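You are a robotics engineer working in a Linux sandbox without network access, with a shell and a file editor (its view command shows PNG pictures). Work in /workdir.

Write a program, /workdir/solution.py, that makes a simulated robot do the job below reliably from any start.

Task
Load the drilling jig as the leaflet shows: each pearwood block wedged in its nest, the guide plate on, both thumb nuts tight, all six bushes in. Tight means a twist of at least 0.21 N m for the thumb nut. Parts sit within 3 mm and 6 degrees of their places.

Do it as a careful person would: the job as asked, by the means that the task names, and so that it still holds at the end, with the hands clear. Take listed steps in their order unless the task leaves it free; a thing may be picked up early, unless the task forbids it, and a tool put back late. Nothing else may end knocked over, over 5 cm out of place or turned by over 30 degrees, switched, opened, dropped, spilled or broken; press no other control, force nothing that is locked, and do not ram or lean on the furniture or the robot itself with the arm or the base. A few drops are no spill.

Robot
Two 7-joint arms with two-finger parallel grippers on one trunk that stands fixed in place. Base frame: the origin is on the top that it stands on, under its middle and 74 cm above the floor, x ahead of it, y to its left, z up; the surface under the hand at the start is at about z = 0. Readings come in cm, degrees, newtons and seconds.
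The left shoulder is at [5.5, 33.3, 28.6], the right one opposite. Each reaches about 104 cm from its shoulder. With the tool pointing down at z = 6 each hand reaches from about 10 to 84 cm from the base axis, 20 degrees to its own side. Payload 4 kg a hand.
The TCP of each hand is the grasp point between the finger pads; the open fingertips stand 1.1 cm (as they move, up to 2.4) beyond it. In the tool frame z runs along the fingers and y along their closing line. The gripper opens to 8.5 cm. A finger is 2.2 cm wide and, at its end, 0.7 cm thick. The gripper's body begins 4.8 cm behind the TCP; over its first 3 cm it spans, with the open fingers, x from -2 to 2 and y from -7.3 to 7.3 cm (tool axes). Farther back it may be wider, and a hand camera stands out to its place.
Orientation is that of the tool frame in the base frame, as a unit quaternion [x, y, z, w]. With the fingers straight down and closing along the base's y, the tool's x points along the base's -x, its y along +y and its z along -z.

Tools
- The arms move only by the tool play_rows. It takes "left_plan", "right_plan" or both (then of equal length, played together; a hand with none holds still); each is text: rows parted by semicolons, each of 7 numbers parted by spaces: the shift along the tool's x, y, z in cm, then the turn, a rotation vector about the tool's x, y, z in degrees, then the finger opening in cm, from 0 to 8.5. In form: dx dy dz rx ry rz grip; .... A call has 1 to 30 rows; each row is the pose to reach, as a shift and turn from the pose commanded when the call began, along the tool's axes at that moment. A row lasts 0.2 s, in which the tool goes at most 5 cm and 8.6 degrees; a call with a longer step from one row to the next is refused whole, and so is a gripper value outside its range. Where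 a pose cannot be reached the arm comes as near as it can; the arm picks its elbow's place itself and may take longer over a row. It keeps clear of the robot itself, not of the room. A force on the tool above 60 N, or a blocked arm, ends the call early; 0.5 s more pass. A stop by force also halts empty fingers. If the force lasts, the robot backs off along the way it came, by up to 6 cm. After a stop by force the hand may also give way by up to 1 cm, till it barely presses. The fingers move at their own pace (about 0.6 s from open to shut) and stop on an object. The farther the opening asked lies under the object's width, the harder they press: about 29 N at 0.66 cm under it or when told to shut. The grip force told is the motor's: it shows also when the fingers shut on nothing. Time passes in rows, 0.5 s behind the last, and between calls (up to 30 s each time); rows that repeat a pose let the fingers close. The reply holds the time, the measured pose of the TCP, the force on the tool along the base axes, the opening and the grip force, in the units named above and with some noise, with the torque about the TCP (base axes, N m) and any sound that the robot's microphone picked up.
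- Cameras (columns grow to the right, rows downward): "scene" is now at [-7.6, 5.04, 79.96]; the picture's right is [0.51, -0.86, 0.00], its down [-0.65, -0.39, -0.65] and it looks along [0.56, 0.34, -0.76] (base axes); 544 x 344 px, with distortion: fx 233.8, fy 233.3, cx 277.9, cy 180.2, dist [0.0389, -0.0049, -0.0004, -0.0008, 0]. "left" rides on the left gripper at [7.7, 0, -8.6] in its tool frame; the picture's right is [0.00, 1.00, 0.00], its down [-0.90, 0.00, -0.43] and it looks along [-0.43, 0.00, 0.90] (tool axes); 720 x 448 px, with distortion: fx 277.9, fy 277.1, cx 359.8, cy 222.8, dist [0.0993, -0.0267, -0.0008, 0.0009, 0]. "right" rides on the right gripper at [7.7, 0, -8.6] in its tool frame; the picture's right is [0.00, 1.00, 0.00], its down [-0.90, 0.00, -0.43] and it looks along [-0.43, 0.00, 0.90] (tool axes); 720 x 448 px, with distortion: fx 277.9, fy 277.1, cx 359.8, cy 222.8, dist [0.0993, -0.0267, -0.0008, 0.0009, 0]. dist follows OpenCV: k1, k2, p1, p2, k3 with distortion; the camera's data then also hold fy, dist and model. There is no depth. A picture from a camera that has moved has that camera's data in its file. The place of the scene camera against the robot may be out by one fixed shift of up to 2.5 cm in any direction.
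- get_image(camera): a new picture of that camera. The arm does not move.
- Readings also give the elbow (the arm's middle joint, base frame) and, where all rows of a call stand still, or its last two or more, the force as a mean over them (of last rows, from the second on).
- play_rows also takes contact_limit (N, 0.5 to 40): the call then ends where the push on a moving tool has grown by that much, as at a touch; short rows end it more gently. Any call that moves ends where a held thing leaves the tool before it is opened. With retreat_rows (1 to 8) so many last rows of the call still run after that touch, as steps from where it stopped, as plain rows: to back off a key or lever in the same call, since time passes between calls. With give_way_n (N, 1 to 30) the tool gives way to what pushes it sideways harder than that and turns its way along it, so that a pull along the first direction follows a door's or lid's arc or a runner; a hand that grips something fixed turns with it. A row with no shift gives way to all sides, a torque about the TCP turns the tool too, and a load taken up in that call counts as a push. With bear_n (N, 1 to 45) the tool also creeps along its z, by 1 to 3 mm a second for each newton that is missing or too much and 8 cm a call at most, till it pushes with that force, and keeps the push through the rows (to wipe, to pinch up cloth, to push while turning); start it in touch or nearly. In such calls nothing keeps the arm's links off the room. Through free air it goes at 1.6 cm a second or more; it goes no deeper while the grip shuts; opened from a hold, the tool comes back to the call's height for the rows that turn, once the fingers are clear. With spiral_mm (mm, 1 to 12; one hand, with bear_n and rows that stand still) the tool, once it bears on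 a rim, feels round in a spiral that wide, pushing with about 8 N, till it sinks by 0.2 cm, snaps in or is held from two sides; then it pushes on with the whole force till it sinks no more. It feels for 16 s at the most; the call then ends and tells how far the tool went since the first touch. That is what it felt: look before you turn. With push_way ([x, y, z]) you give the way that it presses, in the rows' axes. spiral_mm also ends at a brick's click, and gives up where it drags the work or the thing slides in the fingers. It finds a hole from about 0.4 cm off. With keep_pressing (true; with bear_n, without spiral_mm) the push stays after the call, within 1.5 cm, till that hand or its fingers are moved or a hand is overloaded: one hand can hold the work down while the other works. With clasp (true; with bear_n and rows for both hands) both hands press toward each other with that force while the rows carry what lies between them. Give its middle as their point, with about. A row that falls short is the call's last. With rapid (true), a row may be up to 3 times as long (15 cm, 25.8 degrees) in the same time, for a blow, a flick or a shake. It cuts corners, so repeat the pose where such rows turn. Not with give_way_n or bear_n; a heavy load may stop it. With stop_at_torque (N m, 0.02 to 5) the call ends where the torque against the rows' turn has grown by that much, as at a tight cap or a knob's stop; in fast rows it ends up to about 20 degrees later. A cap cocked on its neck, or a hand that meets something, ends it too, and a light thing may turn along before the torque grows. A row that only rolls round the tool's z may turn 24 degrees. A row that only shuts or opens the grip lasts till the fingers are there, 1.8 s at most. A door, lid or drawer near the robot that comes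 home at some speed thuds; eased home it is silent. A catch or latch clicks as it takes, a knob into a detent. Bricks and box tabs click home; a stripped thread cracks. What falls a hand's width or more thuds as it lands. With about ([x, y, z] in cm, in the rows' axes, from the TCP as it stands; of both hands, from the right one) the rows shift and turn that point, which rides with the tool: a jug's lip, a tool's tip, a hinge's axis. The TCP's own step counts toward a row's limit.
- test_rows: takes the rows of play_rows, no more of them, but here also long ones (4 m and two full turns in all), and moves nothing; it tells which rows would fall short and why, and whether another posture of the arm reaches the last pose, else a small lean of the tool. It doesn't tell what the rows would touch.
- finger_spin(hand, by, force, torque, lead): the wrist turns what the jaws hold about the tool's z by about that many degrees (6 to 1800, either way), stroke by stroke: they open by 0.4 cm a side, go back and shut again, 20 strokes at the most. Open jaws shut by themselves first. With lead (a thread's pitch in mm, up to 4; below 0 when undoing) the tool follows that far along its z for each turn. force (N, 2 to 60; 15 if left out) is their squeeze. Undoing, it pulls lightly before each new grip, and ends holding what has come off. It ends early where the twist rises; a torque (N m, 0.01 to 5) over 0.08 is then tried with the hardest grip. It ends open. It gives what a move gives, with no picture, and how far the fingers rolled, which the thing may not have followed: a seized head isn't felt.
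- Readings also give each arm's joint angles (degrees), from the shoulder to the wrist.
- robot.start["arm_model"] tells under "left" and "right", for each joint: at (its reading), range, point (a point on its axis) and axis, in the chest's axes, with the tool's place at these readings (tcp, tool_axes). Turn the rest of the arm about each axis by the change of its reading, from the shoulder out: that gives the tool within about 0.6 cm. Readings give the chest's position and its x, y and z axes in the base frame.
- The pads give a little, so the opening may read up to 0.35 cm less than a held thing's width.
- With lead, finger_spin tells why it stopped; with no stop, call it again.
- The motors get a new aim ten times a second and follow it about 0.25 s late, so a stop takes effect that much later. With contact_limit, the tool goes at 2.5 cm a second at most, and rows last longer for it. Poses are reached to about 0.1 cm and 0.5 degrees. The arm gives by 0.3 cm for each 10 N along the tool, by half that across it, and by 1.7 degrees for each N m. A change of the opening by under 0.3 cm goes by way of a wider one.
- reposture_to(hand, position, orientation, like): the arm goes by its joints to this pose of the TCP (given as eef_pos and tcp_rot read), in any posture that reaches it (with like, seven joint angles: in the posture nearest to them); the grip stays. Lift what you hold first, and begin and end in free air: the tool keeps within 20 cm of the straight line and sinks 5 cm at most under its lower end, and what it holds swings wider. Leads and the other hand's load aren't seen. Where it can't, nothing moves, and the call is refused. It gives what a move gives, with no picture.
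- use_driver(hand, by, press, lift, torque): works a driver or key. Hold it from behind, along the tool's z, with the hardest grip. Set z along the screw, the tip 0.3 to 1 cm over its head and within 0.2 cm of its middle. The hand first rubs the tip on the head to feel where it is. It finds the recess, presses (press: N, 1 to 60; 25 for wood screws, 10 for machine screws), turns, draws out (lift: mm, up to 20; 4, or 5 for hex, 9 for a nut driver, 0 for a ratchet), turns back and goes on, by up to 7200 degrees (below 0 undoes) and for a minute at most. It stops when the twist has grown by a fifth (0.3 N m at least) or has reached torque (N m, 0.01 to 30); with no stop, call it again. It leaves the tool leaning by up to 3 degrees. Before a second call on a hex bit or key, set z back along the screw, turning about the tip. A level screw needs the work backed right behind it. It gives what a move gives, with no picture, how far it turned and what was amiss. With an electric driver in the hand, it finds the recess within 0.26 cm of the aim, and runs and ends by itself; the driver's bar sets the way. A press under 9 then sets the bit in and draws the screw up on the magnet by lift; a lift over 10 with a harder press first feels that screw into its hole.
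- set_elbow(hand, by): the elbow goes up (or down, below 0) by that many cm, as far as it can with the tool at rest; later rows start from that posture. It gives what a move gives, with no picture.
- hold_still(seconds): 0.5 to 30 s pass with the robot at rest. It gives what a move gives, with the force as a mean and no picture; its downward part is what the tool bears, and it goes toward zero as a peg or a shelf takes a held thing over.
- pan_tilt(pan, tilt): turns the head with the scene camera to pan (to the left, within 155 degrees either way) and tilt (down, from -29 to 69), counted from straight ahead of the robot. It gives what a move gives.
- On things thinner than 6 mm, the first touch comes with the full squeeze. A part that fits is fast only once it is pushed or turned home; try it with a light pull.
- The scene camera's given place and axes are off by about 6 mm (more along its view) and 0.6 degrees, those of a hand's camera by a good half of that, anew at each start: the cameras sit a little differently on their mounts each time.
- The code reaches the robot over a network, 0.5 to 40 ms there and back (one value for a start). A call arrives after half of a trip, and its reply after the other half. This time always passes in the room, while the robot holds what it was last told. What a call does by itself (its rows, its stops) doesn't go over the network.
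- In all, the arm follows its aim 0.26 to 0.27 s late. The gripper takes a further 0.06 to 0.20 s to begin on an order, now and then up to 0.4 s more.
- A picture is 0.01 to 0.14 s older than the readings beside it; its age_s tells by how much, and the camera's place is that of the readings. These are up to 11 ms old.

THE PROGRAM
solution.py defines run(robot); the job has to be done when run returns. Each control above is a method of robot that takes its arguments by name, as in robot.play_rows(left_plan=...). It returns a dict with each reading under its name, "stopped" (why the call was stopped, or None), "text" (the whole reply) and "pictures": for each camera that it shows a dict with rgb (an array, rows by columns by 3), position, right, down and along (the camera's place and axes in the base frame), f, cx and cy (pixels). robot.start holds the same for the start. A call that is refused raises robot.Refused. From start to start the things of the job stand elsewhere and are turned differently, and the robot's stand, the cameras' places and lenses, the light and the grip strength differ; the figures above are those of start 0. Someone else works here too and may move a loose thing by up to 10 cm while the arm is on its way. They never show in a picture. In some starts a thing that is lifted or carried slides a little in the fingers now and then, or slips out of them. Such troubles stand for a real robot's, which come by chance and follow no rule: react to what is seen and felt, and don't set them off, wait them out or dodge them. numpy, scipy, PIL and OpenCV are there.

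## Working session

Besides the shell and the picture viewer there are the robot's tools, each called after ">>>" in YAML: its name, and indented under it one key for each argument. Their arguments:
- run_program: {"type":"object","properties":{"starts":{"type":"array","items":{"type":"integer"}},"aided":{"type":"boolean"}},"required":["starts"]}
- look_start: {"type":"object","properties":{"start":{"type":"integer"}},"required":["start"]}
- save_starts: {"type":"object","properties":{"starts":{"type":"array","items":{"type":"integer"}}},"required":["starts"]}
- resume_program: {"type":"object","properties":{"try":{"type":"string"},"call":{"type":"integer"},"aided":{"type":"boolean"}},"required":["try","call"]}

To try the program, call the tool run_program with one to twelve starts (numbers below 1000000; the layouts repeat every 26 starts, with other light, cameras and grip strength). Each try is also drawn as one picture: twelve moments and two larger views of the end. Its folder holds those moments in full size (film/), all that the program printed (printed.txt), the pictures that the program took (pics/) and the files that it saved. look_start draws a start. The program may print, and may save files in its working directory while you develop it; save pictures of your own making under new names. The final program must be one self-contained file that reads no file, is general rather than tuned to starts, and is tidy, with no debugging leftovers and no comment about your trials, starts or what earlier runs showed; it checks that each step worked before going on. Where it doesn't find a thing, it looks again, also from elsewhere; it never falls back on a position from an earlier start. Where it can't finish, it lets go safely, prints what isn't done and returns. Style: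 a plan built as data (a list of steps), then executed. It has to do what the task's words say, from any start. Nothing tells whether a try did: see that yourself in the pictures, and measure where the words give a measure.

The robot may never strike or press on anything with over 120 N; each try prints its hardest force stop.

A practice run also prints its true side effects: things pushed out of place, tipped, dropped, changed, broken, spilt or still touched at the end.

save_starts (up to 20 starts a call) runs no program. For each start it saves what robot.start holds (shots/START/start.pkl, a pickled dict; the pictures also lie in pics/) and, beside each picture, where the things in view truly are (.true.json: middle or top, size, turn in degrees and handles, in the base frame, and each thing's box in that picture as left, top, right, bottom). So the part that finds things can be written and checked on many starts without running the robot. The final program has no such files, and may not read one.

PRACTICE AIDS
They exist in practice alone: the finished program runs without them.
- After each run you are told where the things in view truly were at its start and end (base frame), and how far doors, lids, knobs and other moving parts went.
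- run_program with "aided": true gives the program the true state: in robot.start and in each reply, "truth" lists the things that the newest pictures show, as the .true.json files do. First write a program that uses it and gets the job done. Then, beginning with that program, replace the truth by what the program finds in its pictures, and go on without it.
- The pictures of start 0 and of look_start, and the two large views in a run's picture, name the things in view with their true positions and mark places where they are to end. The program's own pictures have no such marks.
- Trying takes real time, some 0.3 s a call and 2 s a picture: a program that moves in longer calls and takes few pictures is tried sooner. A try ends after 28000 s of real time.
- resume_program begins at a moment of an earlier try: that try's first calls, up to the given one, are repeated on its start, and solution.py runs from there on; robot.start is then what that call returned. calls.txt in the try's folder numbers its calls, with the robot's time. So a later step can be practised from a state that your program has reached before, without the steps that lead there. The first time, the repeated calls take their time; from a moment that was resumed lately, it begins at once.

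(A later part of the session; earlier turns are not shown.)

```bash
cd /workdir && cat src/c_fit.py src/d_find.py
```

```text
# ---------------------------------------------------------------- pictures and edge fitting

def sample(image, uv):
    """The image's values at an array of pixel positions."""
    flat = uv.reshape(-1, 2).astype(np.float32)
    n = len(flat)
    flat = np.pad(flat, ((0, -n % 512 if n else 512), (0, 0))).reshape(-1, 512, 2)
    values = cv2.remap(np.float32(image), flat, None, cv2.INTER_LINEAR, borderMode=cv2.BORDER_REPLICATE)
    return values.reshape(-1, *image.shape[2:])[:n].reshape(uv.shape[:-1] + image.shape[2:])


def gradients(rgb):
    """The edges' size (relative change per pixel) and twice the angle of their normal."""
    dx, dy = (cv2.Scharr(rgb, cv2.CV_32F, *order, scale=1 / 32) for order in ((1, 0), (0, 1)))
    a, b = (dx * dx - dy * dy).mean(2), (2 * dx * dy).mean(2)
    return np.hypot(a, b) ** 0.5 / (rgb.mean(2) + 75), np.arctan2(b, a)


class Camera:
    """What all pictures of the hand camera share: its place on the hand and the bench's colour in it."""

    def __init__(self):
        self.error = np.zeros(6)
        self.bench = np.full(3, 150.0)

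    @property
    def error(self):
        return self._error

    @error.setter
    def error(self, error):
        self._error, self.mount = error, MOUNT @ nudged(np.eye(4), error)


class View:
    def __init__(self, picture, opening, camera):
        self.camera = camera
        self.rgb = cv2.GaussianBlur(np.uint8(picture['rgb']), (0, 0), 0.6)
        u, _, vt = np.linalg.svd(np.array([picture['right'], picture['down'], picture['along']], float).T)
        self.tool = pose(u @ vt, picture['position']) @ inverse(MOUNT)
        self.focal = np.array([picture['f'], picture.get('fy', picture['f'])])
        self.centre = np.array([picture['cx'], picture['cy']])
        self.dist = np.array(picture.get('dist', np.zeros(5)), float)
        self.size = np.array(self.rgb.shape[1::-1])
        self.hand = Thing('hand', self.tool, hand_shape(opening, with_camera=False))

    @property
    def T(self):
        return self.tool @ self.camera.mount

    @property
    def eye(self):
        return self.T[:3, 3]

    @cached_property
    def clear(self):
        """One where the hand does not cover the picture."""
        mask = np.zeros(self.rgb.shape[:2], np.uint8)
        mask[3:-3, 3:-3] = 1
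        lattice = np.array(list(itertools.product((-1, 0, 1), repeat=3)))
        for box in self.hand.shape.boxes:
            uv = self.project(carry(self.tool, box[:3] + lattice * (box[3:] + 0.2)))
            cv2.fillConvexPoly(mask, cv2.convexHull(np.round(uv).astype(np.int32)), 0)
        return mask

    @lru_cache(maxsize=8)
    def strength(self, shrink):
        """How near each pixel of the shrunk picture is to an edge, for eight directions of the edge's normal."""
        size, direction = gradients(cv2.resize(np.float32(self.rgb), tuple(self.size // shrink), interpolation=cv2.INTER_AREA))
        size = size * (size > 0.75 * cv2.dilate(size, np.ones((2, 2))))
        distinct, maps = size ** 2 / (size ** 2 + 0.02 ** 2), []
        for k in range(8):
            match = np.float32(distinct * np.maximum(np.cos(direction - k * np.pi / 4), 0) ** 2)
            maps.append(np.uint8(127.5 * cv2.GaussianBlur(match + cv2.dilate(match, np.ones((3, 3))), (0, 0), 0.6)))
        return np.array(maps)

    def project(self, points):
        """Pixel positions; points far outside the field of view land outside the picture."""
        T = self.T
        q = (points - T[:3, 3]) @ T[:3, :3]
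        depth = np.maximum(q[..., 2], 1e-3)
        x, y = q[..., 0] / depth, q[..., 1] / depth
        k1, k2, p1, p2, k3 = self.dist
        rr = np.minimum(x * x + y * y, 2.4)
        gain = 1 + rr * (k1 + rr * (k2 + rr * k3))
        xy = np.clip(x * y, -2, 2)
        u = x * gain + 2 * p1 * xy + p2 * (rr + 2 * np.minimum(x * x, 2.4))
        v = y * gain + 2 * p2 * xy + p1 * (rr + 2 * np.minimum(y * y, 2.4))
        return np.clip(np.stack([u, v], -1), -9, 9) * self.focal + self.centre

    def inside(self, uv, border=4):
        return ((uv > border) & (uv < self.size - 1 - border)).all(-1)

    def sees(self, points, things=(), in_hand=False):
        """Which points are in the picture and hidden neither by the hand nor by the things."""
        uv = self.project(points)
        seen = self.inside(uv) if in_hand else sample(self.clear, uv) > 0.99
        for thing, grow in [(self.hand, -0.06)] * in_hand + [(t, -0.02) for t in things]:
            if seen.any():
                seen[seen] = ~thing.hides(points[seen], self.eye, grow)
        return seen

    def edges(self, thing, others=(), in_hand=False):
        """The thing's visible edge points and tangents, in its own frame."""
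        points, tangents = thing.shape.outline(carry(inverse(thing.T), self.eye))
        placed = carry(thing.T, points)
        seen = self.sees(placed, [thing, *others], in_hand)
        seen &= np.abs((unit(placed - self.eye) * (tangents @ thing.T[:3, :3].T)).sum(1)) < 0.97
        return points[seen], tangents[seen]

    def normals(self, points, tangents):
        uv = self.project(points)
        along = unit(self.project(points + 0.02 * tangents) - uv)
        return uv, along[..., ::-1] * (-1, 1)

    def find_edges(self, uv, normal, window):
        """Looks along each normal for an edge: its offset in pixels and how distinct it is (0 to 1)."""
        offsets = np.arange(-window - 1.5, window + 1.51, 0.5)
        line = uv[:, None] + offsets[:, None] * normal[:, None]
        along = normal[:, None, ::-1] * (-1, 1)
        strip = sample(self.rgb, np.array([line - along, line, line + along]))
        profile = sum(strip) / 3
        level = 1.5 + 0.02 * profile.mean(2)[:, 1:-1]
        across = np.sqrt(((profile[:, 2:] - profile[:, :-2]) ** 2).mean(2)) / level
        lengthwise = np.sqrt(((strip[2] - strip[0])[:, 1:-1] ** 2).mean(2)) / (2 * level)
        before, here, after = across[:, :-2], across[:, 1:-1], across[:, 2:]
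        offsets = offsets[2:-2]
        clear = np.maximum(here - 1.2 * lengthwise[:, 1:-1], 0)
        merit = (here >= before) * (here > after) * np.sqrt(clear) * np.exp(-0.8 * (offsets / window) ** 2)
        pick = np.arange(len(uv)), merit.argmax(1)
        bend = np.minimum(before[pick] - 2 * here[pick] + after[pick], -1e-6)
        offset = offsets[pick[1]] + np.clip(0.25 * (before[pick] - after[pick]) / bend, -0.3, 0.3)
        return offset, (merit[pick] > 0) * clear[pick] ** 2 / (clear[pick] ** 2 + 1)


FREE = np.array([0.1, 0.1, 0.1, 1, 1, 1])          # weights that hold a pose to its first guess
FIXED = np.full(6, 1e9)
ON_BENCH = np.array([0.1, 0.1, 1e7, 1e9, 1e9, 1])
HELD = np.array([2e3, 2e3, 30, 1e4, 1e4, 1e4])
MOUNT_WEIGHT = np.array([10, 10, 10, 3e4, 3e4, 3e4])


def fit(thing, views, others=(), windows=(5, 3, 2, 1.5), hold=FREE, in_hand=False, with_mount=False):
    """Moves the thing (and, if asked, the camera's mount) till its edges lie on the pictures' edges.

    Sets and returns the share of its visible edges that the pictures bear out."""
    moved = np.zeros(6)
    thing.score = thing.seen = 0
    for stage, window in enumerate(windows):
        if stage in (0, len(windows) // 2):
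            edges = [view.edges(thing, others, in_hand) for view in views]
        matches = []
        for view, (points, tangents) in zip(views, edges):
            if len(points) > 3:
                uv, normal = view.normals(carry(thing.T, points), tangents @ thing.T[:3, :3].T)
                offset, weight = view.find_edges(uv, normal, window)
                matches.append((view, points, uv + offset[:, None] * normal, normal, weight))
        if not matches:
            return 0
        weight = np.concatenate([m[4] for m in matches])
        for _ in range(3):
            rows, misses = [], []
            for view, points, target, normal, _ in matches:
                placed = carry(thing.T, points)
                q = (placed - view.eye) @ view.T[:3, :3]
                g = np.c_[normal, -(normal * q[:, :2]).sum(1) / q[:, 2]] * (view.focal[0] / q[:, 2:])
                gw = g @ view.T[:3, :3].T
                rows.append(np.c_[gw, np.cross(placed - thing.at, gw), -g, -np.cross(q, g)])
                misses.append(((target - view.project(placed)) * normal).sum(1))
            n = 12 if with_mount else 6
            J, miss = np.vstack(rows)[:, :n], np.concatenate(misses)
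            w = weight / (1 + (miss / (0.35 * window)) ** 2)
            prior = np.r_[hold, MOUNT_WEIGHT][:n]
            offset = np.r_[moved, views[0].camera.error][:n]
            step = np.linalg.solve(J.T @ (J * w[:, None]) + np.diag(prior), J.T @ (w * miss) - prior * offset)
            thing.T = nudged(thing.T, step)
            moved += step[:6]
            if with_mount:
                views[0].camera.error = views[0].camera.error + step[6:]
    thing.seen = len(miss)
    thing.score = float(np.mean(weight * np.exp(-0.5 * (miss / 0.8) ** 2)))
    return thing.score


def calibrate(thing, views, others=()):
    """Fits a thing on the bench and the camera's mount together. Since such a fit may settle on the wrong edges,
    it is begun from many guesses of the mount."""
    camera = views[0].camera
    start, error, fits = thing.T, camera.error, []
    for offset in itertools.product((0, -0.45, 0.45), repeat=3):
        thing.T, camera.error = start, error + np.r_[offset, 0, 0, 0]
        fit(thing, views, others, (10, 8, 6, 4, 3, 2, 1.5, 1.5), ON_BENCH, with_mount=True)
        fits.append((thing.score, thing.T, camera.error))
    thing.score, thing.T, camera.error = max(fits, key=itemgetter(0))


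# ---------------------------------------------------------------- finding things

# For each part: log(green/red), log(blue/green) and log brightness against the bench, and their spreads.
COLOURS = {
    'block': ((-0.49, -0.53, -0.4), (0.11, 0.17, 0.9)),
    'wedge': ((0.40, 0.47, -0.6), (0.16, 0.15, 0.9)),
    'nut': ((-0.24, -0.88, -0.3), (0.16, 0.32, 0.9)),
    'large bush': ((0.04, 0.08, -1.0), (0.10, 0.11, 0.5)),
    'small bush': ((0.01, 0.02, -0.2), (0.10, 0.13, 0.9)),
}
OUTLINES = {'block': (1.2, 3.4), 'wedge': (0.4, 2.4), 'nut': (0.8, 1.8),
            'large bush': (1.0, 2.0), 'small bush': (0.6, 1.3)}    # how far from its middle a part's outline runs


def tints(rgb, camera):
    r, g, b = np.moveaxis(np.log((rgb + 4) / (camera.bench + 4).astype(np.float32)), -1, 0)
    return g - r, b - g, (r + g + b) / 3


def colour_match(kind, tint):
    return np.exp(-0.5 * sum(((value - middle) / spread) ** 2 for value, middle, spread in zip(tint, *COLOURS[kind])))


class Grid:
    """A rectangular patch of the bench, in square cells."""

    def __init__(self, low, high, cell):
        self.low, self.cell = np.array(low[:2], float), cell
        self.shape = tuple(np.ceil((np.array(high[:2]) - self.low) / cell).astype(int))

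    def place(self, i, j, z):
        return np.stack(np.broadcast_arrays(self.low[0] + i * self.cell, self.low[1] + j * self.cell, z), -1)

    def points(self, z):
        return self.place(*np.indices(self.shape), z)

    def index(self, points):
        ij = np.clip(np.rint((points[..., :2] - self.low) / self.cell), 0, np.array(self.shape) - 1).astype(int)
        return ij[..., 0], ij[..., 1]


class Overview:
    """Pictures laid flat over the bench, so that they can be compared at any height."""
    PLANE = 1.2

    def __init__(self, views, low, high, kinds):
        self.views, self.grid, self.kinds = views, Grid(low, high, 0.2), list(kinds)
        points = self.grid.points(self.PLANE)
        self.flats = []
        for view in views:
            j, i, columns, rows = cv2.boundingRect(np.uint8(sample(view.clear, view.project(points))))
            if min(rows, columns) > 8:
                self.flats.append((view, (i, j), self.flatten(view, points[i:i + rows, j:j + columns])))

    def flatten(self, view, points):
        uv = view.project(points)
        rgb = sample(cv2.GaussianBlur(np.float32(view.rgb), (0, 0), 0.7), uv)
        weight = cv2.erode(sample(view.clear, uv), np.ones((3, 3))) * (25 / np.linalg.norm(points - view.eye, axis=2)) ** 2
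        size, direction = gradients(rgb)
        size = np.maximum(size - 0.6 * cv2.GaussianBlur(size, (0, 0), 3), 0)
        distinct = size ** 2 / (size ** 2 + 0.02 ** 2)
        tint = tints(rgb, view.camera)
        solid = (cv2.morphologyEx((distinct > 0.4).astype(np.uint8), cv2.MORPH_CLOSE, np.ones((4, 4))) > 0)
        solid |= (np.hypot(*tint[:2]) > 0.2) | (tint[2] < -1.2)
        _, patch = cv2.connectedComponents((~solid).astype(np.uint8), connectivity=4)
        solid |= np.bincount(patch.ravel())[patch] * self.grid.cell ** 2 < 20
        layers = [np.ones_like(size), solid, distinct * np.cos(direction), distinct * np.sin(direction)]
        facing = [distinct * np.maximum(np.cos(direction - k * np.pi / 2), 0) for k in range(4)]
        for kind in self.kinds:
            near, far = np.array(OUTLINES[kind]) / self.grid.cell
            enclosed, n = 0, int(far) + 1
            for k in range(8):
                ray, way = np.zeros((2 * n + 1, 2 * n + 1), np.uint8), turn(EZ, 45 * k)[:2, 0]
                cv2.line(ray, *(tuple(np.rint(n + r * way).astype(int)) for r in (near, far)), 1)
                enclosed = enclosed + np.sqrt(cv2.dilate(facing[k % 4], ray, borderValue=0)) / 8
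            colour = cv2.GaussianBlur(colour_match(kind, tint), (0, 0), 0.25 * (near + far) / 1.5)
            layers.append(colour * enclosed ** (4 if 'bush' in kind else 1))
        return (np.dstack(layers) * weight[..., None]).astype(np.float16)

    def at(self, z):
        """Averages over the pictures, at height z: not bench, edge direction (two layers), and a layer for each kind."""
        total = np.zeros((*self.grid.shape, 4 + len(self.kinds)), np.float32)
        for view, corner, flat in self.flats:
            scale = (view.eye[2] - self.PLANE) / max(view.eye[2] - z, 1)
            i, j = (1 - scale) * (view.eye[:2] - self.grid.low) / self.grid.cell - corner
            total += cv2.warpAffine(np.float32(flat), np.array([[scale, 0, j], [0, scale, i]]),
                                    self.grid.shape[::-1], flags=cv2.INTER_LINEAR | cv2.WARP_INVERSE_MAP)
        return total[..., 1:] / (total[..., :1] + 0.03)

    def peaks(self, scores, count, apart):
        """The best cells of a stack of score maps that lie apart from each other, as (score, layer, i, j)."""
        best, found = scores.max(0), []
        for _ in range(count):
            i, j = np.unravel_index(best.argmax(), best.shape)
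            found.append((best[i, j], scores[:, i, j].argmax(), i, j))
            cv2.circle(best, (int(j), int(i)), round(apart), -1, -1)
        return found

    def large_things(self, kind, count, z=0.0, turned=90):
        """Likely poses of a level thing, from the match of its level edges at each turn."""
        shape = SHAPES[kind]
        level = (np.abs(shape.tangents[:, 2]) < 0.01) & (shape.points[:, 2] >= 0)
        points, tangents = shape.points[level], shape.tangents[level]
        heights = np.round(points[:, 2], 1)
        cell, rows, columns = 2 * self.grid.cell, self.grid.shape[0] // 2, self.grid.shape[1] // 2
        size = [fft.next_fast_len(n + int(shape.radius / cell)) for n in (rows, columns)]
        fields = {}
        for height in np.unique(heights):
            field = cv2.GaussianBlur(self.at(z + height)[..., 1:3], (0, 0), 1.2)[::2, ::2]
            fields[height] = fft.fft2(field[..., 0] + 1j * field[..., 1], size)
        yaws = np.arange(-turned, turned, min(60 / shape.radius ** 1.2, 10))
        scores = np.zeros((len(yaws), rows, columns), np.float32)
        for k, yaw in enumerate(yaws):
            R, product = turn(EZ, yaw), 0
            ij, along = np.rint(points @ R.T / cell).astype(int), tangents @ R.T
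            for height, field in fields.items():
                pattern, m = np.zeros(size, np.complex64), heights == height
                np.add.at(pattern, (ij[m, 0], ij[m, 1]), (along[m, 0] - 1j * along[m, 1]) ** 2)
                product = product + field * fft.fft2(pattern).conj()
            scores[k] = fft.ifft2(product).real[:rows, :columns] / len(points)
        return [Thing(kind, pose(turn(EZ, yaws[k]), self.grid.place(2 * i, 2 * j, z)))
                for _, k, i, j in self.peaks(scores, count, 1.5 / cell)]

    def spots(self, heights, count):
        """For each kind, the places where a part of that kind may have its middle."""
        layers = np.array([self.at(z)[..., 3:].copy() for z in heights])
        return {kind: [(score, self.grid.place(i, j, heights[k]))
                       for score, k, i, j in self.peaks(layers[..., n], count, 0.8 * OUTLINES[kind][1] / self.grid.cell + 2)]
                for n, kind in enumerate(self.kinds)}


def attitudes(kind, resting):
    """The ways a part may be turned: those in which it rests on a level top, or else those in which it leans."""
    if kind == 'block':
        tilts = [(EX, 0, 90), (EX, 90, 180)] if resting else [(EX, 22, 360), (EX, 45, 360), (EX, 68, 360)]
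    elif kind == 'wedge':
        tilts = ([(EY, 0, 180), (EY, 90, 360), (EX, 90, 360), (EY, 180, 180)] if resting else
                 [(axis, tilt, 360) for axis in (EX, EY) for tilt in (25, 60, 120, 155)])
    else:
        tilts = ([(EX, 0, 1), (EX, 90, 360), (EX, 180, 1)] if resting else
                 [(EX, tilt, 360) for tilt in (20, 37, 54, 71, 109, 126, 143, 160)])
    step = 20 if not resting else 30 if kind in ROUND else 15
    return [turn(EZ, yaw) @ turn(axis, tilt) for axis, tilt, period in tilts for yaw in range(0, period, step)]


def best_views(at, views, others, count=4):
    """The nearest pictures that show a place."""
    probes = at + np.array([(0.8, 0, 0.4), (-0.8, 0, 0.4), (0, 0.8, 0.4), (0, -0.8, 0.4)])
    shares = [view.sees(probes, others).mean() for view in views]
    order = np.argsort([np.linalg.norm(view.eye - at) / (share + 0.01) for view, share in zip(views, shares)])
    return [views[k] for k in order[:count] if shares[k] > 0.3]


def match(kind, at, turns, views, others, levels):
    """Tries each turn of a part at all places near `at`; returns the parts so placed, best first."""
    steps = np.arange(-1, 1.01, 0.2)
    places = at + np.stack(np.meshgrid(steps, steps, np.arange(-1.2, 1.21, 0.2)), -1).reshape(-1, 3)
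    tables = []
    for view in views:
        shrink = 2 if np.linalg.norm(view.eye - at) < 19 else 1
        strength = view.strength(shrink)
        moves = np.rint((view.project(places) - view.project(at)) / shrink).astype(np.int32)
        moves, which = np.unique(moves[:, 1] * strength.shape[2] + moves[:, 0], return_inverse=True)
        tables.append((view, shrink, strength, moves, which))
    parts = []
    for R in turns:
        part, total, count = Thing(kind, pose(R, at)), np.zeros(len(places)), 20
        for view, shrink, strength, moves, which in tables:
            points, tangents = view.edges(part, others)
            uv, normal = view.normals(carry(part.T, points[::2]), tangents[::2] @ R.T)
            u, v = np.rint((uv.T + 0.5) / shrink - 0.5).astype(np.int32)
            k = np.rint(np.arctan2(normal[:, 1], normal[:, 0]) * 8 / np.pi).astype(np.int32) % 8
            cells = (k * strength.shape[1] + v) * strength.shape[2] + u
            total += strength.take(moves[:, None] + cells, mode='clip').sum(1)[which] / 255
            count += len(cells)
        bottom = places[:, 2] - part.shape.depth(R)
        total *= (bottom > -0.3) * np.where(np.abs(bottom[:, None] - levels).min(1) < 0.21, 1, 0.8)
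        for other in others if kind != 'nut' else ():
            total *= other.distance(places + 0.5 * R[:, 2] * (kind in ROUND)) > 0.2
        part.T, part.score = pose(R, places[total.argmax()]), total.max() / count
        parts.append(part)
    return sorted(parts, key=by_score, reverse=True)


def colour_share(part, views, others):
    """How well the pictures show the part's colour where it is thought to be."""
    points = carry(part.T, 0.75 * part.shape.skin[::7])
    values = [colour_match(part.kind, tints(sample(view.rgb, view.project(points[view.sees(points, others)])), view.camera))
              for view in views]
    return np.concatenate(values).sum() / (1 + sum(map(len, values)))


def in_the_way(at, views, things):
    """The things that may hide something near a place."""
    probes = at + np.array(list(itertools.product((-2, 0, 2), (-2, 0, 2), (-1, 1))), float)
    return [thing for thing in things if any(thing.hides(probes, view.eye, 0.8).any() for view in views)]


def weigh(part, views, others, hold=FREE):
    """Fits the part, and weighs the fit by its colour and by the amount of evidence."""
    fit(part, views, others, (3, 2, 1.5), hold)
    part.score *= colour_share(part, views, others) ** 0.4 * part.seen / (part.seen + 25)
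    return part


def rate(part, views, others, hold=FREE):
    """Fits a loose part, and also weighs whether it could lie so."""
    skin = weigh(part, views, others, hold).skin()[::2]
    gaps = np.min([skin[:, 2]] + [thing.distance(skin) for thing in others], axis=0)
    in_hole = (part.kind in ROUND and part.T[2, 2] > 0.45) & (part.shape.skin[::2, 2] < -0.15) & (skin[:, 2] > 0)
    sunk = np.mean(~in_hole & (gaps < (-0.6 if part.kind == 'nut' else -0.25)))
    afloat = np.clip(gaps[skin[:, 2] < skin[:, 2].min() + 0.4].min() - 0.2, 0, 0.6)
    part.score *= np.exp(-4 * sunk - 0.7 * afloat)
    return part


def transparency(part, views, others):
    """How well the pictures show those edges of other things that the part ought to hide."""
    shown = []
    for view, thing in itertools.product(views, others):
        points, tangents = view.edges(thing, [other for other in others if other is not thing])
        points, tangents = carry(thing.T, points), tangents @ thing.T[:3, :3].T
        hidden = part.hides(points, view.eye, -0.15)
        if hidden.any():
            offset, weight = view.find_edges(*view.normals(points[hidden], tangents[hidden]), 2)
            shown += list(weight * np.exp(-0.5 * (offset / 1.5) ** 2))
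    return sum(shown) / (len(shown) + 8)


def levels_near(kind, at, things):
    """The heights on which a part near `at` may rest; a round one may sit in a hole."""
    levels = [0.0]
    for thing in things:
        skin = thing.skin()
        heights, counts = np.unique(skin[np.linalg.norm((skin - at)[:, :2], axis=1) < 1.3, 2].round(2), return_counts=True)
        levels += list(heights[counts > 14])
    return np.array(levels + [level - ROUND[kind] for level in levels if kind in ROUND and level > 1.2])


def polish(part, views, others):
    """The part shifted and tipped, step by step, for as long as it suits the pictures better."""
    steps = np.diag([0.35, 0.35, 0.35, 0.25, 0.25, 0.25])
    for _ in range(5):
        best = max((rate(Thing(part.kind, nudged(part.T, step)), views, others) for step in (*steps, *-steps)), key=by_score)
        if best.score < 1.03 * part.score:
            break
        part = best
    return part


def identify(kind, at, views, things, thorough=False):
    """The pose of a part near `at` that suits the pictures best, or None if they do not show the place."""
    views = best_views(at, views, things)
    if not views:
        return None
    others = in_the_way(at, views, things)
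    levels = levels_near(kind, at, others)
    guesses = [rate(part, views, others) for part in match(kind, at, attitudes(kind, True), views, others, levels)[:3]]
    if thorough:
        guesses += [rate(part, views, others) for part in match(kind, at, attitudes(kind, False), views, others, levels)[:12]]
        guesses = sorted(guesses, key=by_score)[-3:]
        guesses.append(rate(Thing(kind, guesses[-1].T @ pose(turn(EY, 180))), views, others))
        if max(map(by_score, guesses)) < 0.5:
            guesses = [polish(part, views, others) for part in guesses]
    best = levelled(max(guesses, key=by_score), views, others, levels)
    if 'bush' in kind:
        best.score *= np.interp(transparency(best, views, others), (0.2, 0.7), (1, 0.2))
    return best


def refit(part, views, others):
    """The pose near the given one that suits the pictures best, also if the part is a little shifted or tipped."""
    steps = np.diag([0.35, 0.35, 0.35, 0.12, 0.12, 0])[:3 if part.kind == 'plate' else 5]
    fits = [Thing(part.kind, nudged(part.T, step)) for step in (np.zeros(6), *steps, *-steps)]
    for guess in fits:
        fit(guess, views, others, (3, 2, 1.5, 1.5))
    return max(fits, key=lambda guess: guess.score * (1.05 if guess is fits[0] else 1))


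def held_pose(kind, held, view):
    """How a part lies between the fingers; it may have slid along the pads or turned about the closing line."""
    pivot, fits = carry(held, 0.5 * EZ * (kind in ROUND)), []
    for slide, pitch in itertools.product((0, 0.3, 0.6, 0.9), (0, -8, 8, -18, 18, -32, 32, -48, 48)):
        R = turn(EY, pitch)
        part = Thing(kind, raised(view.tool @ pose(R, pivot - R @ pivot) @ held, -slide))
        score = fit(part, [view], (), (2.5, 2, 1.5), HELD, in_hand=True)
        doubt = (0.55 if fits[0][0] > 0.2 else 0.7) if pitch else 0.8 if slide else 1
        fits.append((score * doubt, inverse(view.tool) @ part.T))
    score, seen = max(fits, key=itemgetter(0))
    shift, pitch = (seen - held)[:3, 3] * (1, 0, 1), rotvec(seen[:3, :3] @ held[:3, :3].T)[1]
    if score < 0.22 or (np.linalg.norm(shift) < 0.2 and abs(pitch) < 4):
        return held
    return pose(turn(EY, pitch * (abs(pitch) >= 4)) @ held[:3, :3], held[:3, 3] + shift)


def levelled(part, views, others, levels):
    """The part put flat on what it stands on, if it is nearly so and the pictures agree."""
    R = part.T[:3, :3]
    up = min(RESTS[part.kind], key=lambda up: angle(R @ up, EZ))
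    if angle(R @ up, EZ) > 12:
        return part
    R = swing(R @ up, EZ) @ R
    heights = np.r_[levels + part.shape.depth(R), part.at[2]]
    z = heights[(np.abs(heights - part.at[2]) + np.r_[0 * levels, 0.25]).argmin()]
    flat = rate(Thing(part.kind, pose(R, (*part.at[:2], z))), views, others, hold=ON_BENCH)
    return flat if flat.score > 0.88 * part.score else part
```

```bash
cd /workdir && cat src/e_arm.py src/f_bench.py
```

```text
# ---------------------------------------------------------------- the arm

DOWN = np.diag([-1.0, 1.0, -1.0])
UPPER_ARM, FOREARM = 42.1, 31.4
WRIST = 31.0                 # from the TCP back to the wrist's centre
WRIST_RANGE = (25.0, 68.0)   # how far from the shoulder the wrist may be
WRIST_AHEAD = 57.0           # how far ahead it may be, short of the wall
ROLL_RANGE = 140.0           # how far the camera may be turned from facing away from the shoulder


class Mishap(Exception):
    """Something did not go as expected; the step is taken up again from what can be seen."""


class Failure(Exception):
    """A step cannot be done."""


def tool_axes(outward, lean, roll):
    """Fingers down, swung by `lean` toward the bearing `outward`, with the camera `roll` from that bearing."""
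    return turn(EZ, outward) @ turn(EY, -lean) @ turn(EZ, roll + 180) @ DOWN


def lean_of(T):
    return np.degrees(np.arccos(np.clip(-T[..., 2, 2], -1, 1)))


def lean_cost(lean):
    return 0.35 * lean / 60 + 0.4 * (lean / 60) ** 4


def wrist_bend(wrist, fingers):
    """The sine of the angle by which the fingers point below the forearm; near zero the wrist may flip over."""
    span = np.linalg.norm(wrist, axis=1)
    corner = np.arccos(np.clip((FOREARM ** 2 + span ** 2 - UPPER_ARM ** 2) / (2 * FOREARM * span), -1, 1))
    slope = np.arcsin(wrist[:, 2] / span) - corner
    return (fingers[:, :2] * unit(wrist[:, :2])).sum(1) * np.sin(slope) - fingers[:, 2] * np.cos(slope)


def between(A, B, shift=4.5, degrees=8.0):
    """Evenly spaced poses from A (left out) to B."""
    spin = rotvec(A[:3, :3].T @ B[:3, :3])
    n = int(max(np.linalg.norm(B[:3, 3] - A[:3, 3]) / shift, np.linalg.norm(spin) / degrees) + 0.999) or 1
    return [pose(A[:3, :3] @ cv2.Rodrigues(np.radians(spin) * i / n)[0], A[:3, 3] + (B[:3, 3] - A[:3, 3]) * i / n)
            for i in range(1, n + 1)]


class Arm:
    """One arm, moved in absolute poses."""

    def __init__(self, robot, side):
        self.robot, self.side, self.camera = robot, side, Camera()
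        self.foot = np.array([*robot.start['arm_model'][side]['point'][0][:2], 0.0])
        self.shoulder = self.foot + robot.start['chest position'][2] * EZ
        self.bias, self.grip, self.shunned = np.zeros(3), 8.5, []
        self.read(robot.start)
        self.bias = View(robot.start['pictures'][side], self.opening, self.camera).tool[:3, 3] - self.T[:3, 3]
        self.read(robot.start)

    def read(self, reply):
        self.reply = reply
        self.T = pose(Rotation.from_quat(reply[self.side + '_tcp_rot']).as_matrix(),
                      np.array(reply[self.side + '_eef_pos']) + self.bias)
        self.opening, self.joints = reply[self.side + '_opening'], reply[self.side + '_joint angles']

    def call(self, control, **arguments):
        try:
            self.read(getattr(self.robot, control)(**arguments))
        except self.robot.Refused as refusal:
            raise Mishap(f'{control} was refused: {refusal}')
        return self.reply['stopped']

    def comfort(self, poses):
        """For an array of poses: zero where the arm is at ease, less toward its limits and -inf beyond them."""
        x, z, at = poses[:, :3, 0], poses[:, :3, 2], poses[:, :3, 3]
        wrist = at - WRIST * z - self.shoulder
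        span = np.linalg.norm(wrist, axis=1)
        facing = x + z * x[:, 2:] / (1.000001 - z[:, 2:])
        roll = wrap(bearing(facing.T) - bearing(wrist.T))
        fine = (span > WRIST_RANGE[0]) & (span < WRIST_RANGE[1]) & (wrist[:, 0] + self.shoulder[0] < WRIST_AHEAD)
        fine &= (np.abs(roll) < ROLL_RANGE) & (np.hypot(*wrist.T[:2]) > 15)
        for T in self.shunned:
            alike = np.einsum('nij,ij->n', poses[:, :3, :3], T[:3, :3]) > 1 + 2 * np.cos(np.radians(12))
            fine &= ~alike | (np.linalg.norm(at - T[:3, 3], axis=1) > 2.5)
        strain = 0.15 * (roll / ROLL_RANGE) ** 2 + np.clip(0.15 - wrist_bend(wrist, z), 0, 0.3) + lean_cost(lean_of(poses))
        return np.where(fine, -strain, -np.inf)

    def stance(self, outward, reach, z, lean, roll):
        return pose(tool_axes(outward, lean, roll), self.foot + reach * turn(EZ, outward)[:, 0] + z * EZ)

    def polar(self, T):
        """The pose as the arm takes it: the wrist's bearing and distance, height, two tilts and roll."""
        wrist = T[:3, 3] - WRIST * T[:3, 2] - self.foot
        local = turn(EZ, -bearing(wrist)) @ T[:3, :3]
        tilt = swing(-EZ, local[:, 2])
        return np.array([bearing(wrist), np.hypot(*wrist[:2]), T[2, 3], *rotvec(tilt)[:2], bearing(tilt.T @ local[:, 0])])

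    def unpolar(self, q):
        R = turn(EZ, q[0]) @ cv2.Rodrigues(np.radians([q[3], q[4], 0]))[0] @ tool_axes(0, 0, q[5])
        at = self.foot + q[1] * turn(EZ, q[0])[:, 0] + WRIST * R[:, 2]
        return pose(R, (at[0], at[1], q[2]))

    def arc(self, A, B):
        """Poses from A to B (both included) that lead round the arm's foot and keep the wrist unwound."""
        a, b = self.polar(A), self.polar(B)
        n = 2 + int(np.linalg.norm((b - a) / (4, 4, 4, 6, 6, 7)))
        return [self.unpolar(q) for q in np.linspace(a, b, n)]

    def rows(self, poses):
        steps = [inverse(self.T) @ T for T in poses]
        text = '; '.join(' '.join('%.3f' % v for v in (*T[:3, 3], *rotvec(T[:3, :3]), self.grip)) for T in steps)
        return {self.side + '_plan': text}

    def reaches(self, path):
        """Asks the robot whether it can follow the path; if not, its end is shunned from now on."""
        picks = np.unique(np.linspace(0, len(path) - 1, 24).round().astype(int))
        try:
            fine = 'fall short' not in self.robot.test_rows(**self.rows([path[k] for k in picks]))['text']
        except self.robot.Refused:
            fine = False
        if not fine:
            self.shunned.append(path[-1])
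        return fine

    def play(self, poses, **options):
        """Plays the poses; returns why the robot stopped early, if it did."""
        todo = list(poses)
        while todo:
            rows = [self.T]
            while todo and len(rows) <= 30:
                rows += between(rows[-1], todo.pop(0), 4.9, 8.5)
            todo = rows[31:] + todo
            if self.call('play_rows', **self.rows(rows[1:31]), **options):
                return self.reply['stopped']
        return None

    def move(self, T, step=4.5, **options):
        return self.play(between(self.T, T, step), **options)

        self.grip = float(np.clip(opening, 0, 8.5))
        self.play([self.T])

    def settle(self, T, within=0.05, degrees=0.5, tries=5):
        """Trims the pose until the readings agree with T."""
        for _ in range(tries):
            square = apart(T, self.T)[1] < degrees
            if square and np.linalg.norm((T - self.T)[:3, 3] * (1, 1, 0.4)) < within:
                break
            self.move(pose(self.T[:3, :3], T[:3, 3]) if square else T, 1.0)

    def press(self, force, **options):
        """Bears straight down with that force."""
        self.play([self.T] * 4, bear_n=force, push_way=[float(v) for v in -self.T[2, :3]], **options)

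    def spin(self, degrees, lead, torque):
        """Turns what the fingers hold; tells whether the twist reached the torque."""
        self.call('finger_spin', hand=self.side, by=degrees, force=20, torque=torque, lead=lead)
        self.grip = self.opening
        return 'rose to the torque' in self.reply['text']

    def unrolled(self):
        """Poses that roll the hand about its own axis until the wrist is unwound; the elbow takes a share of the roll."""
        total = 1.2 * self.joints[6]
        return [self.T @ pose(turn(EZ, -roll)) for roll in np.linspace(0, total, 2 + int(abs(total) / 8))]

    def twisted(self, limit):
        """Whether the upper arm or the forearm is rolled by more than the limit, or the wrist has flipped over."""
        return max(abs(self.joints[2]), abs(self.joints[4]) - 10) > limit or self.joints[5] < 5

    def reposture(self, T):
        """Goes to T by the joints, with the elbow up and the wrist unwound."""
        self.call('reposture_to', hand=self.side, position=T[:3, 3].tolist(),
                  orientation=Rotation.from_matrix(T[:3, :3]).as_quat().tolist(),
                  like=[-float(self.polar(T)[0]), 15, 0, 100, 0, 50, 0])

    def look(self):
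        view = View(self.robot.get_image(camera=self.side)['pictures'][self.side], self.opening, self.camera)
        self.T = view.tool
        return view


# ---------------------------------------------------------------- what is known of the bench

BENCH_LOW, BENCH_HIGH = np.array([-2.0, -14.0]), np.array([72.0, 110.0])
FLOOR_PLAN = Grid(BENCH_LOW, BENCH_HIGH, 0.1)
SEEN, CLEAR = 0.25, 0.33    # the scores from which on a part counts as seen, and as seen clearly
TIP_POINTS = [(x, y, z) for y, z, xs in ((0, 0, (-1.1, 0, 1.1)), (0.9, 0, (-1.1, 0, 1.1)), (1.5, -0.55, (-0.8, 0.8)))
              for x in xs]


def disc(cells):
    return cv2.getStructuringElement(cv2.MORPH_ELLIPSE, (2 * cells + 1, 2 * cells + 1))


def height_map(things, grid):
    heights = np.zeros(grid.shape, np.float32)
    pieces = [carry(thing.T, corners) for thing in things for corners in thing.shape.corners]
    for piece in sorted(pieces, key=lambda piece: piece[:, 2].max()):
        outline = np.rint((piece[:, 1::-1] - grid.low[::-1]) / grid.cell * 16).astype(np.int32)
        cv2.fillConvexPoly(heights, cv2.convexHull(outline), float(piece[:, 2].max()), shift=4)
    return heights


class Terrain:
    """The heights of all that stands on the bench, widened by a row of margins."""
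    MARGINS = np.array([0, 0.1, 0.2, 0.3, 0.5, 1.0, 2.0])

    def __init__(self, things, clutter):
        self.heights = np.zeros((*FLOOR_PLAN.shape, len(self.MARGINS)), np.float16)
        layer = np.maximum(height_map(things, FLOOR_PLAN), clutter)
        for n, step in enumerate(np.diff(self.MARGINS, prepend=0)):
            layer = cv2.dilate(layer, np.ones((3, 3), np.uint8) if n == 2 else disc(round(step / FLOOR_PLAN.cell)))
            self.heights[..., n] = layer

    def gaps(self, T, points):
        """For each margin, how far the points stand above the terrain."""
        placed = carry(T, points)
        return (placed[:, 2:] - self.heights[FLOOR_PLAN.index(placed)]).min(0)

    def room(self, T, openings, gap):
        """How far the hand could stray sideways on its way straight down to T; below zero if it cannot get there."""
        gaps = np.min([self.gaps(T, hand_skin(round(opening, 1))) for opening in openings], axis=0)
        return np.r_[-1, self.MARGINS][np.sum(gaps >= gap)]

    def tip_room(self, poses, widths):
        """The same for the fingertips alone, in many poses at once."""
        tips = np.array([(x, side, side * y, z) for x, y, z in TIP_POINTS for side in (-1, 1)])
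        local = np.stack(np.broadcast_arrays(tips[:, 0], tips[:, 1] * widths[:, None] / 2 + tips[:, 2],
                                             tips[:, 3] + fingertip(widths)[:, None]), 2)
        placed = local @ poses[:, :3, :3].transpose(0, 2, 1) + poses[:, None, :3, 3]
        gaps = (placed[..., 2:].astype(np.float32) - self.heights[FLOOR_PLAN.index(placed)]).min(1)
        return np.r_[-1, self.MARGINS][np.sum(gaps >= 0.12, axis=1)]

    def safe_height(self, T, points):
        """The height of the tool from which on the points pass over everything, also over a part that has strayed."""
        return T[2, 3] + max(1.6 - self.gaps(T, points)[-1], 5.5 - T[2, 3] - (points @ T[2, :3]).min())

    def above(self, path, points):
        z = max(self.safe_height(T, points) for T in path)
        return [raised(T, max(z - T[2, 3], 0)) for T in path]


class Bench:
    def __init__(self, foot):
        self.foot = Thing('foot', pose(t=foot))
        self.jig, self.fixtures, self.parts, self.refuted = None, [self.foot], [], []
        self.clutter = np.zeros(FLOOR_PLAN.shape, np.float32)

    def things(self, *but):
        return [thing for thing in self.fixtures + self.parts if thing not in but]

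    def loose(self, kind=None):
        return [part for part in self.parts if part.place is None and kind in (None, part.kind)]

    def on_stud(self, part):
        x, y, z = carry(inverse(self.jig.T), part.at)
        return part.kind == 'nut' and np.hypot(x, abs(y) - STUD_Y) < 0.4 and z > SHOULDER_Z

    def terrain(self, *but, also=()):
        return Terrain(self.things(*but) + list(also), self.clutter)

    def best_fits(self, overview, kind, turned):
        guesses = overview.large_things(kind, 8, turned=turned)
        for guess in guesses:
            fit(guess, overview.views, self.fixtures, (5, 3, 2), ON_BENCH)
            guess.score *= guess.seen / (guess.seen + len(guess.shape.points))
        return sorted((guess for guess in guesses if guess.score > 0.2), key=by_score, reverse=True)

    def find_jig(self, views):
        jig = Overview(views, BENCH_LOW, BENCH_HIGH, []).large_things('jig', 1)[0]
        calibrate(jig, views)
        if jig.score < 0.3:
            raise Mishap('the jig is not to be seen')
        self.jig = jig

    def find_fixtures(self, overview):
        """The kit's two boards stand near the jig, and leaflets behind it."""
        for kind, count, turned in (('nut board', 1, 90), ('slot board', 1, 90), ('leaflet', 2, 30)):
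            for guess in self.best_fits(overview, kind, turned):
                x, y, _ = carry(inverse(self.jig.T), guess.at)
                free = not np.any(height_map([guess], overview.grid) * height_map(self.fixtures, overview.grid))
                if count and free and (x > 4 if kind == 'leaflet' else np.hypot(x, y) < 46):
                    self.fixtures.append(guess)
                    count -= 1

    def find_plate(self, overview):
        """The plate, at any height and tilt, in a list of one; an empty list if the pictures do not show it."""
        def fitted(T, views):
            plate = Thing('plate', T)
            fit(plate, views, self.fixtures, (8, 5, 3, 2, 1.5))
            plate.score *= plate.seen / (plate.seen + len(plate.shape.points)) * (not self.behind_leaflet(plate.at))
            return plate

        def nearest(T):
            return list(dict.fromkeys(view for y in (-12, 12) for view in best_views(carry(T, (0, y, 1)), overview.views, [], 3)))
        guesses = [guess.T for z in (0.5, 1.7, 3, 4.5, 6, 7.5) for guess in overview.large_things('plate', 2, z)]
        best = max((fitted(T @ pose(turn(EY, roll)), nearest(T)) for T in guesses for roll in (0, 30, -30)), key=by_score)
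        best = max((fitted(best.T @ pose(t=y * EY), nearest(best.T)) for y in np.arange(-7, 7.1, 0.7)), key=by_score)
        return [best] if best.score > 0.25 else []

    def behind_leaflet(self, at):
        spots = [carry(inverse(thing.T), at) for thing in self.fixtures if thing.kind == 'leaflet']
        return any(x > 1 and abs(y) < 21 for x, y, _ in spots)

    def taken(self, at, found):
        """Whether a place lies within something known or behind a leaflet, or has been looked at in vain."""
        within = any(thing.distance(at[None])[0] < (0.3 if thing.kind in KIT else -0.4) for thing in self.things() + found)
        return within or self.behind_leaflet(at) or any(np.linalg.norm(at - place) < 1 for place in self.refuted)

    def credit(self, part):
        """A part's score, taken lower amid the other arm's work, where parts seldom stray and much looks like them."""
        return part.score * (0.75 if part.at[1] < self.jig.at[1] - 42 else 1)

    def distinct(self, found):
        """The likely ones among the parts, best first, without those that overlap a better one."""
        kept = []
        for part in sorted(found, key=self.credit, reverse=True):
            core = carry(part.T, 0.6 * part.shape.skin)
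            if self.credit(part) > 0.12 and all(other.distance(core).min() > 0 for other in kept + self.parts):
                kept.append(part)
        return kept

    def find_parts(self, kind, spots, views, count):
        """New parts of a kind among the spots, best first; it goes on until so many of them show clearly."""
        found = []
        for _, at in spots:
            if len(found) > count + 3 and sum(self.credit(part) > CLEAR for part in self.distinct(found)) >= count:
                break
            if not self.taken(at, found):
                found += filter(None, [identify(kind, at, views, self.things())])
        return self.distinct(found)

    def find_clutter(self, overview):
        """Takes whatever else stands on the bench as a height map."""
        grid = overview.grid
        known = cv2.dilate(height_map(self.things(), grid), disc(3)) > 0
        shaded = [thing for thing in self.things() if thing.kind in ('jig', 'plate', 'foot')]
        known |= cv2.dilate(height_map(shaded, grid), disc(15)) > 0
        heights = np.zeros(grid.shape, np.float32)
        for z in (1, 2, 3):
            solid = ((overview.at(z)[..., 0] > 0.8) & ~known).astype(np.uint8)
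            _, patch = cv2.connectedComponents(cv2.morphologyEx(solid, cv2.MORPH_OPEN, disc(3)))
            heights[(patch > 0) & (np.bincount(patch.ravel())[patch] * grid.cell ** 2 > 7)] = z + 1.2
        self.clutter = cv2.resize(heights, FLOOR_PLAN.shape[::-1], interpolation=cv2.INTER_NEAREST)

    def trim_clutter(self, part):
        """The outline of unknown things is taken generously. Draws it in round a part; tells whether there was any."""
        near = np.linalg.norm(FLOOR_PLAN.points(0)[..., :2] - part.at[:2], axis=2) < part.shape.radius + 2.5
        trimmed = np.where(near, cv2.erode(self.clutter, disc(5)), self.clutter)
        changed, self.clutter = np.any(trimmed != self.clutter), trimmed
        return changed

    def take_stock(self, views):
        overview = Overview(views, BENCH_LOW, BENCH_HIGH, KIT)
        self.fixtures, self.parts = [self.foot, self.jig], []
        self.find_fixtures(overview)
        self.parts = self.find_plate(overview)
        self.fixtures += [Thing('stand', plate.T) for plate in self.parts if plate.at[2] > 1.2]
        for kind, spots in overview.spots([1.2, 2.0, 2.8], 60).items():
            self.parts += self.find_parts(kind, spots, views, KIT[kind])[:KIT[kind]]
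        self.find_clutter(overview)

    def free_spots(self, part, count=4):
        """Open places on the bench, within easy reach, not far from the part and short of the other arm's work,
        each with x pointing away from the arm. The plate lies lengthwise, and best on its stand.

        The part's own place is offered only every other time, so that it does not stay in a bad one."""
        grid = Grid(BENCH_LOW, BENCH_HIGH, 0.5)
        points = grid.points(0)
        things = self.things(part) if part.tries % 2 else self.things()
        busy = np.maximum(height_map(things, grid), self.clutter[FLOOR_PLAN.index(points)]) > 0
        for place in self.refuted:
            busy[grid.index(place)] = True
        free = ndimage.distance_transform_edt(~busy) * grid.cell
        if part.kind == 'plate':
            free = ndimage.minimum_filter1d(free, int(28 / grid.cell), axis=1)
        reach = np.linalg.norm(points - self.foot.at, axis=2)
        merit = np.minimum(free, 8.5) - 0.05 * np.linalg.norm(points - part.at, axis=2) - 0.05 * np.abs(reach - 42)
        merit -= 0.5 * np.maximum(self.jig.at[1] - 24 - points[..., 1], 0)
        merit[(reach < 29) | (reach > 58) | (points[..., 0] < 10) | (points[..., 0] > 55)] = -9
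        spots = [raised(stand.T, -0.5) for stand in self.fixtures if stand.kind == 'stand' and part.kind == 'plate'
                 and np.linalg.norm(stand.at - part.at) > 2]
        for _ in range(count):
            at = points[np.unravel_index(merit.argmax(), merit.shape)]
            spots.append(pose(turn(EZ, 0 if part.kind == 'plate' else bearing(at - self.foot.at)), at))
            merit[np.linalg.norm(points - at, axis=2) < 10] = -9
        return spots
```

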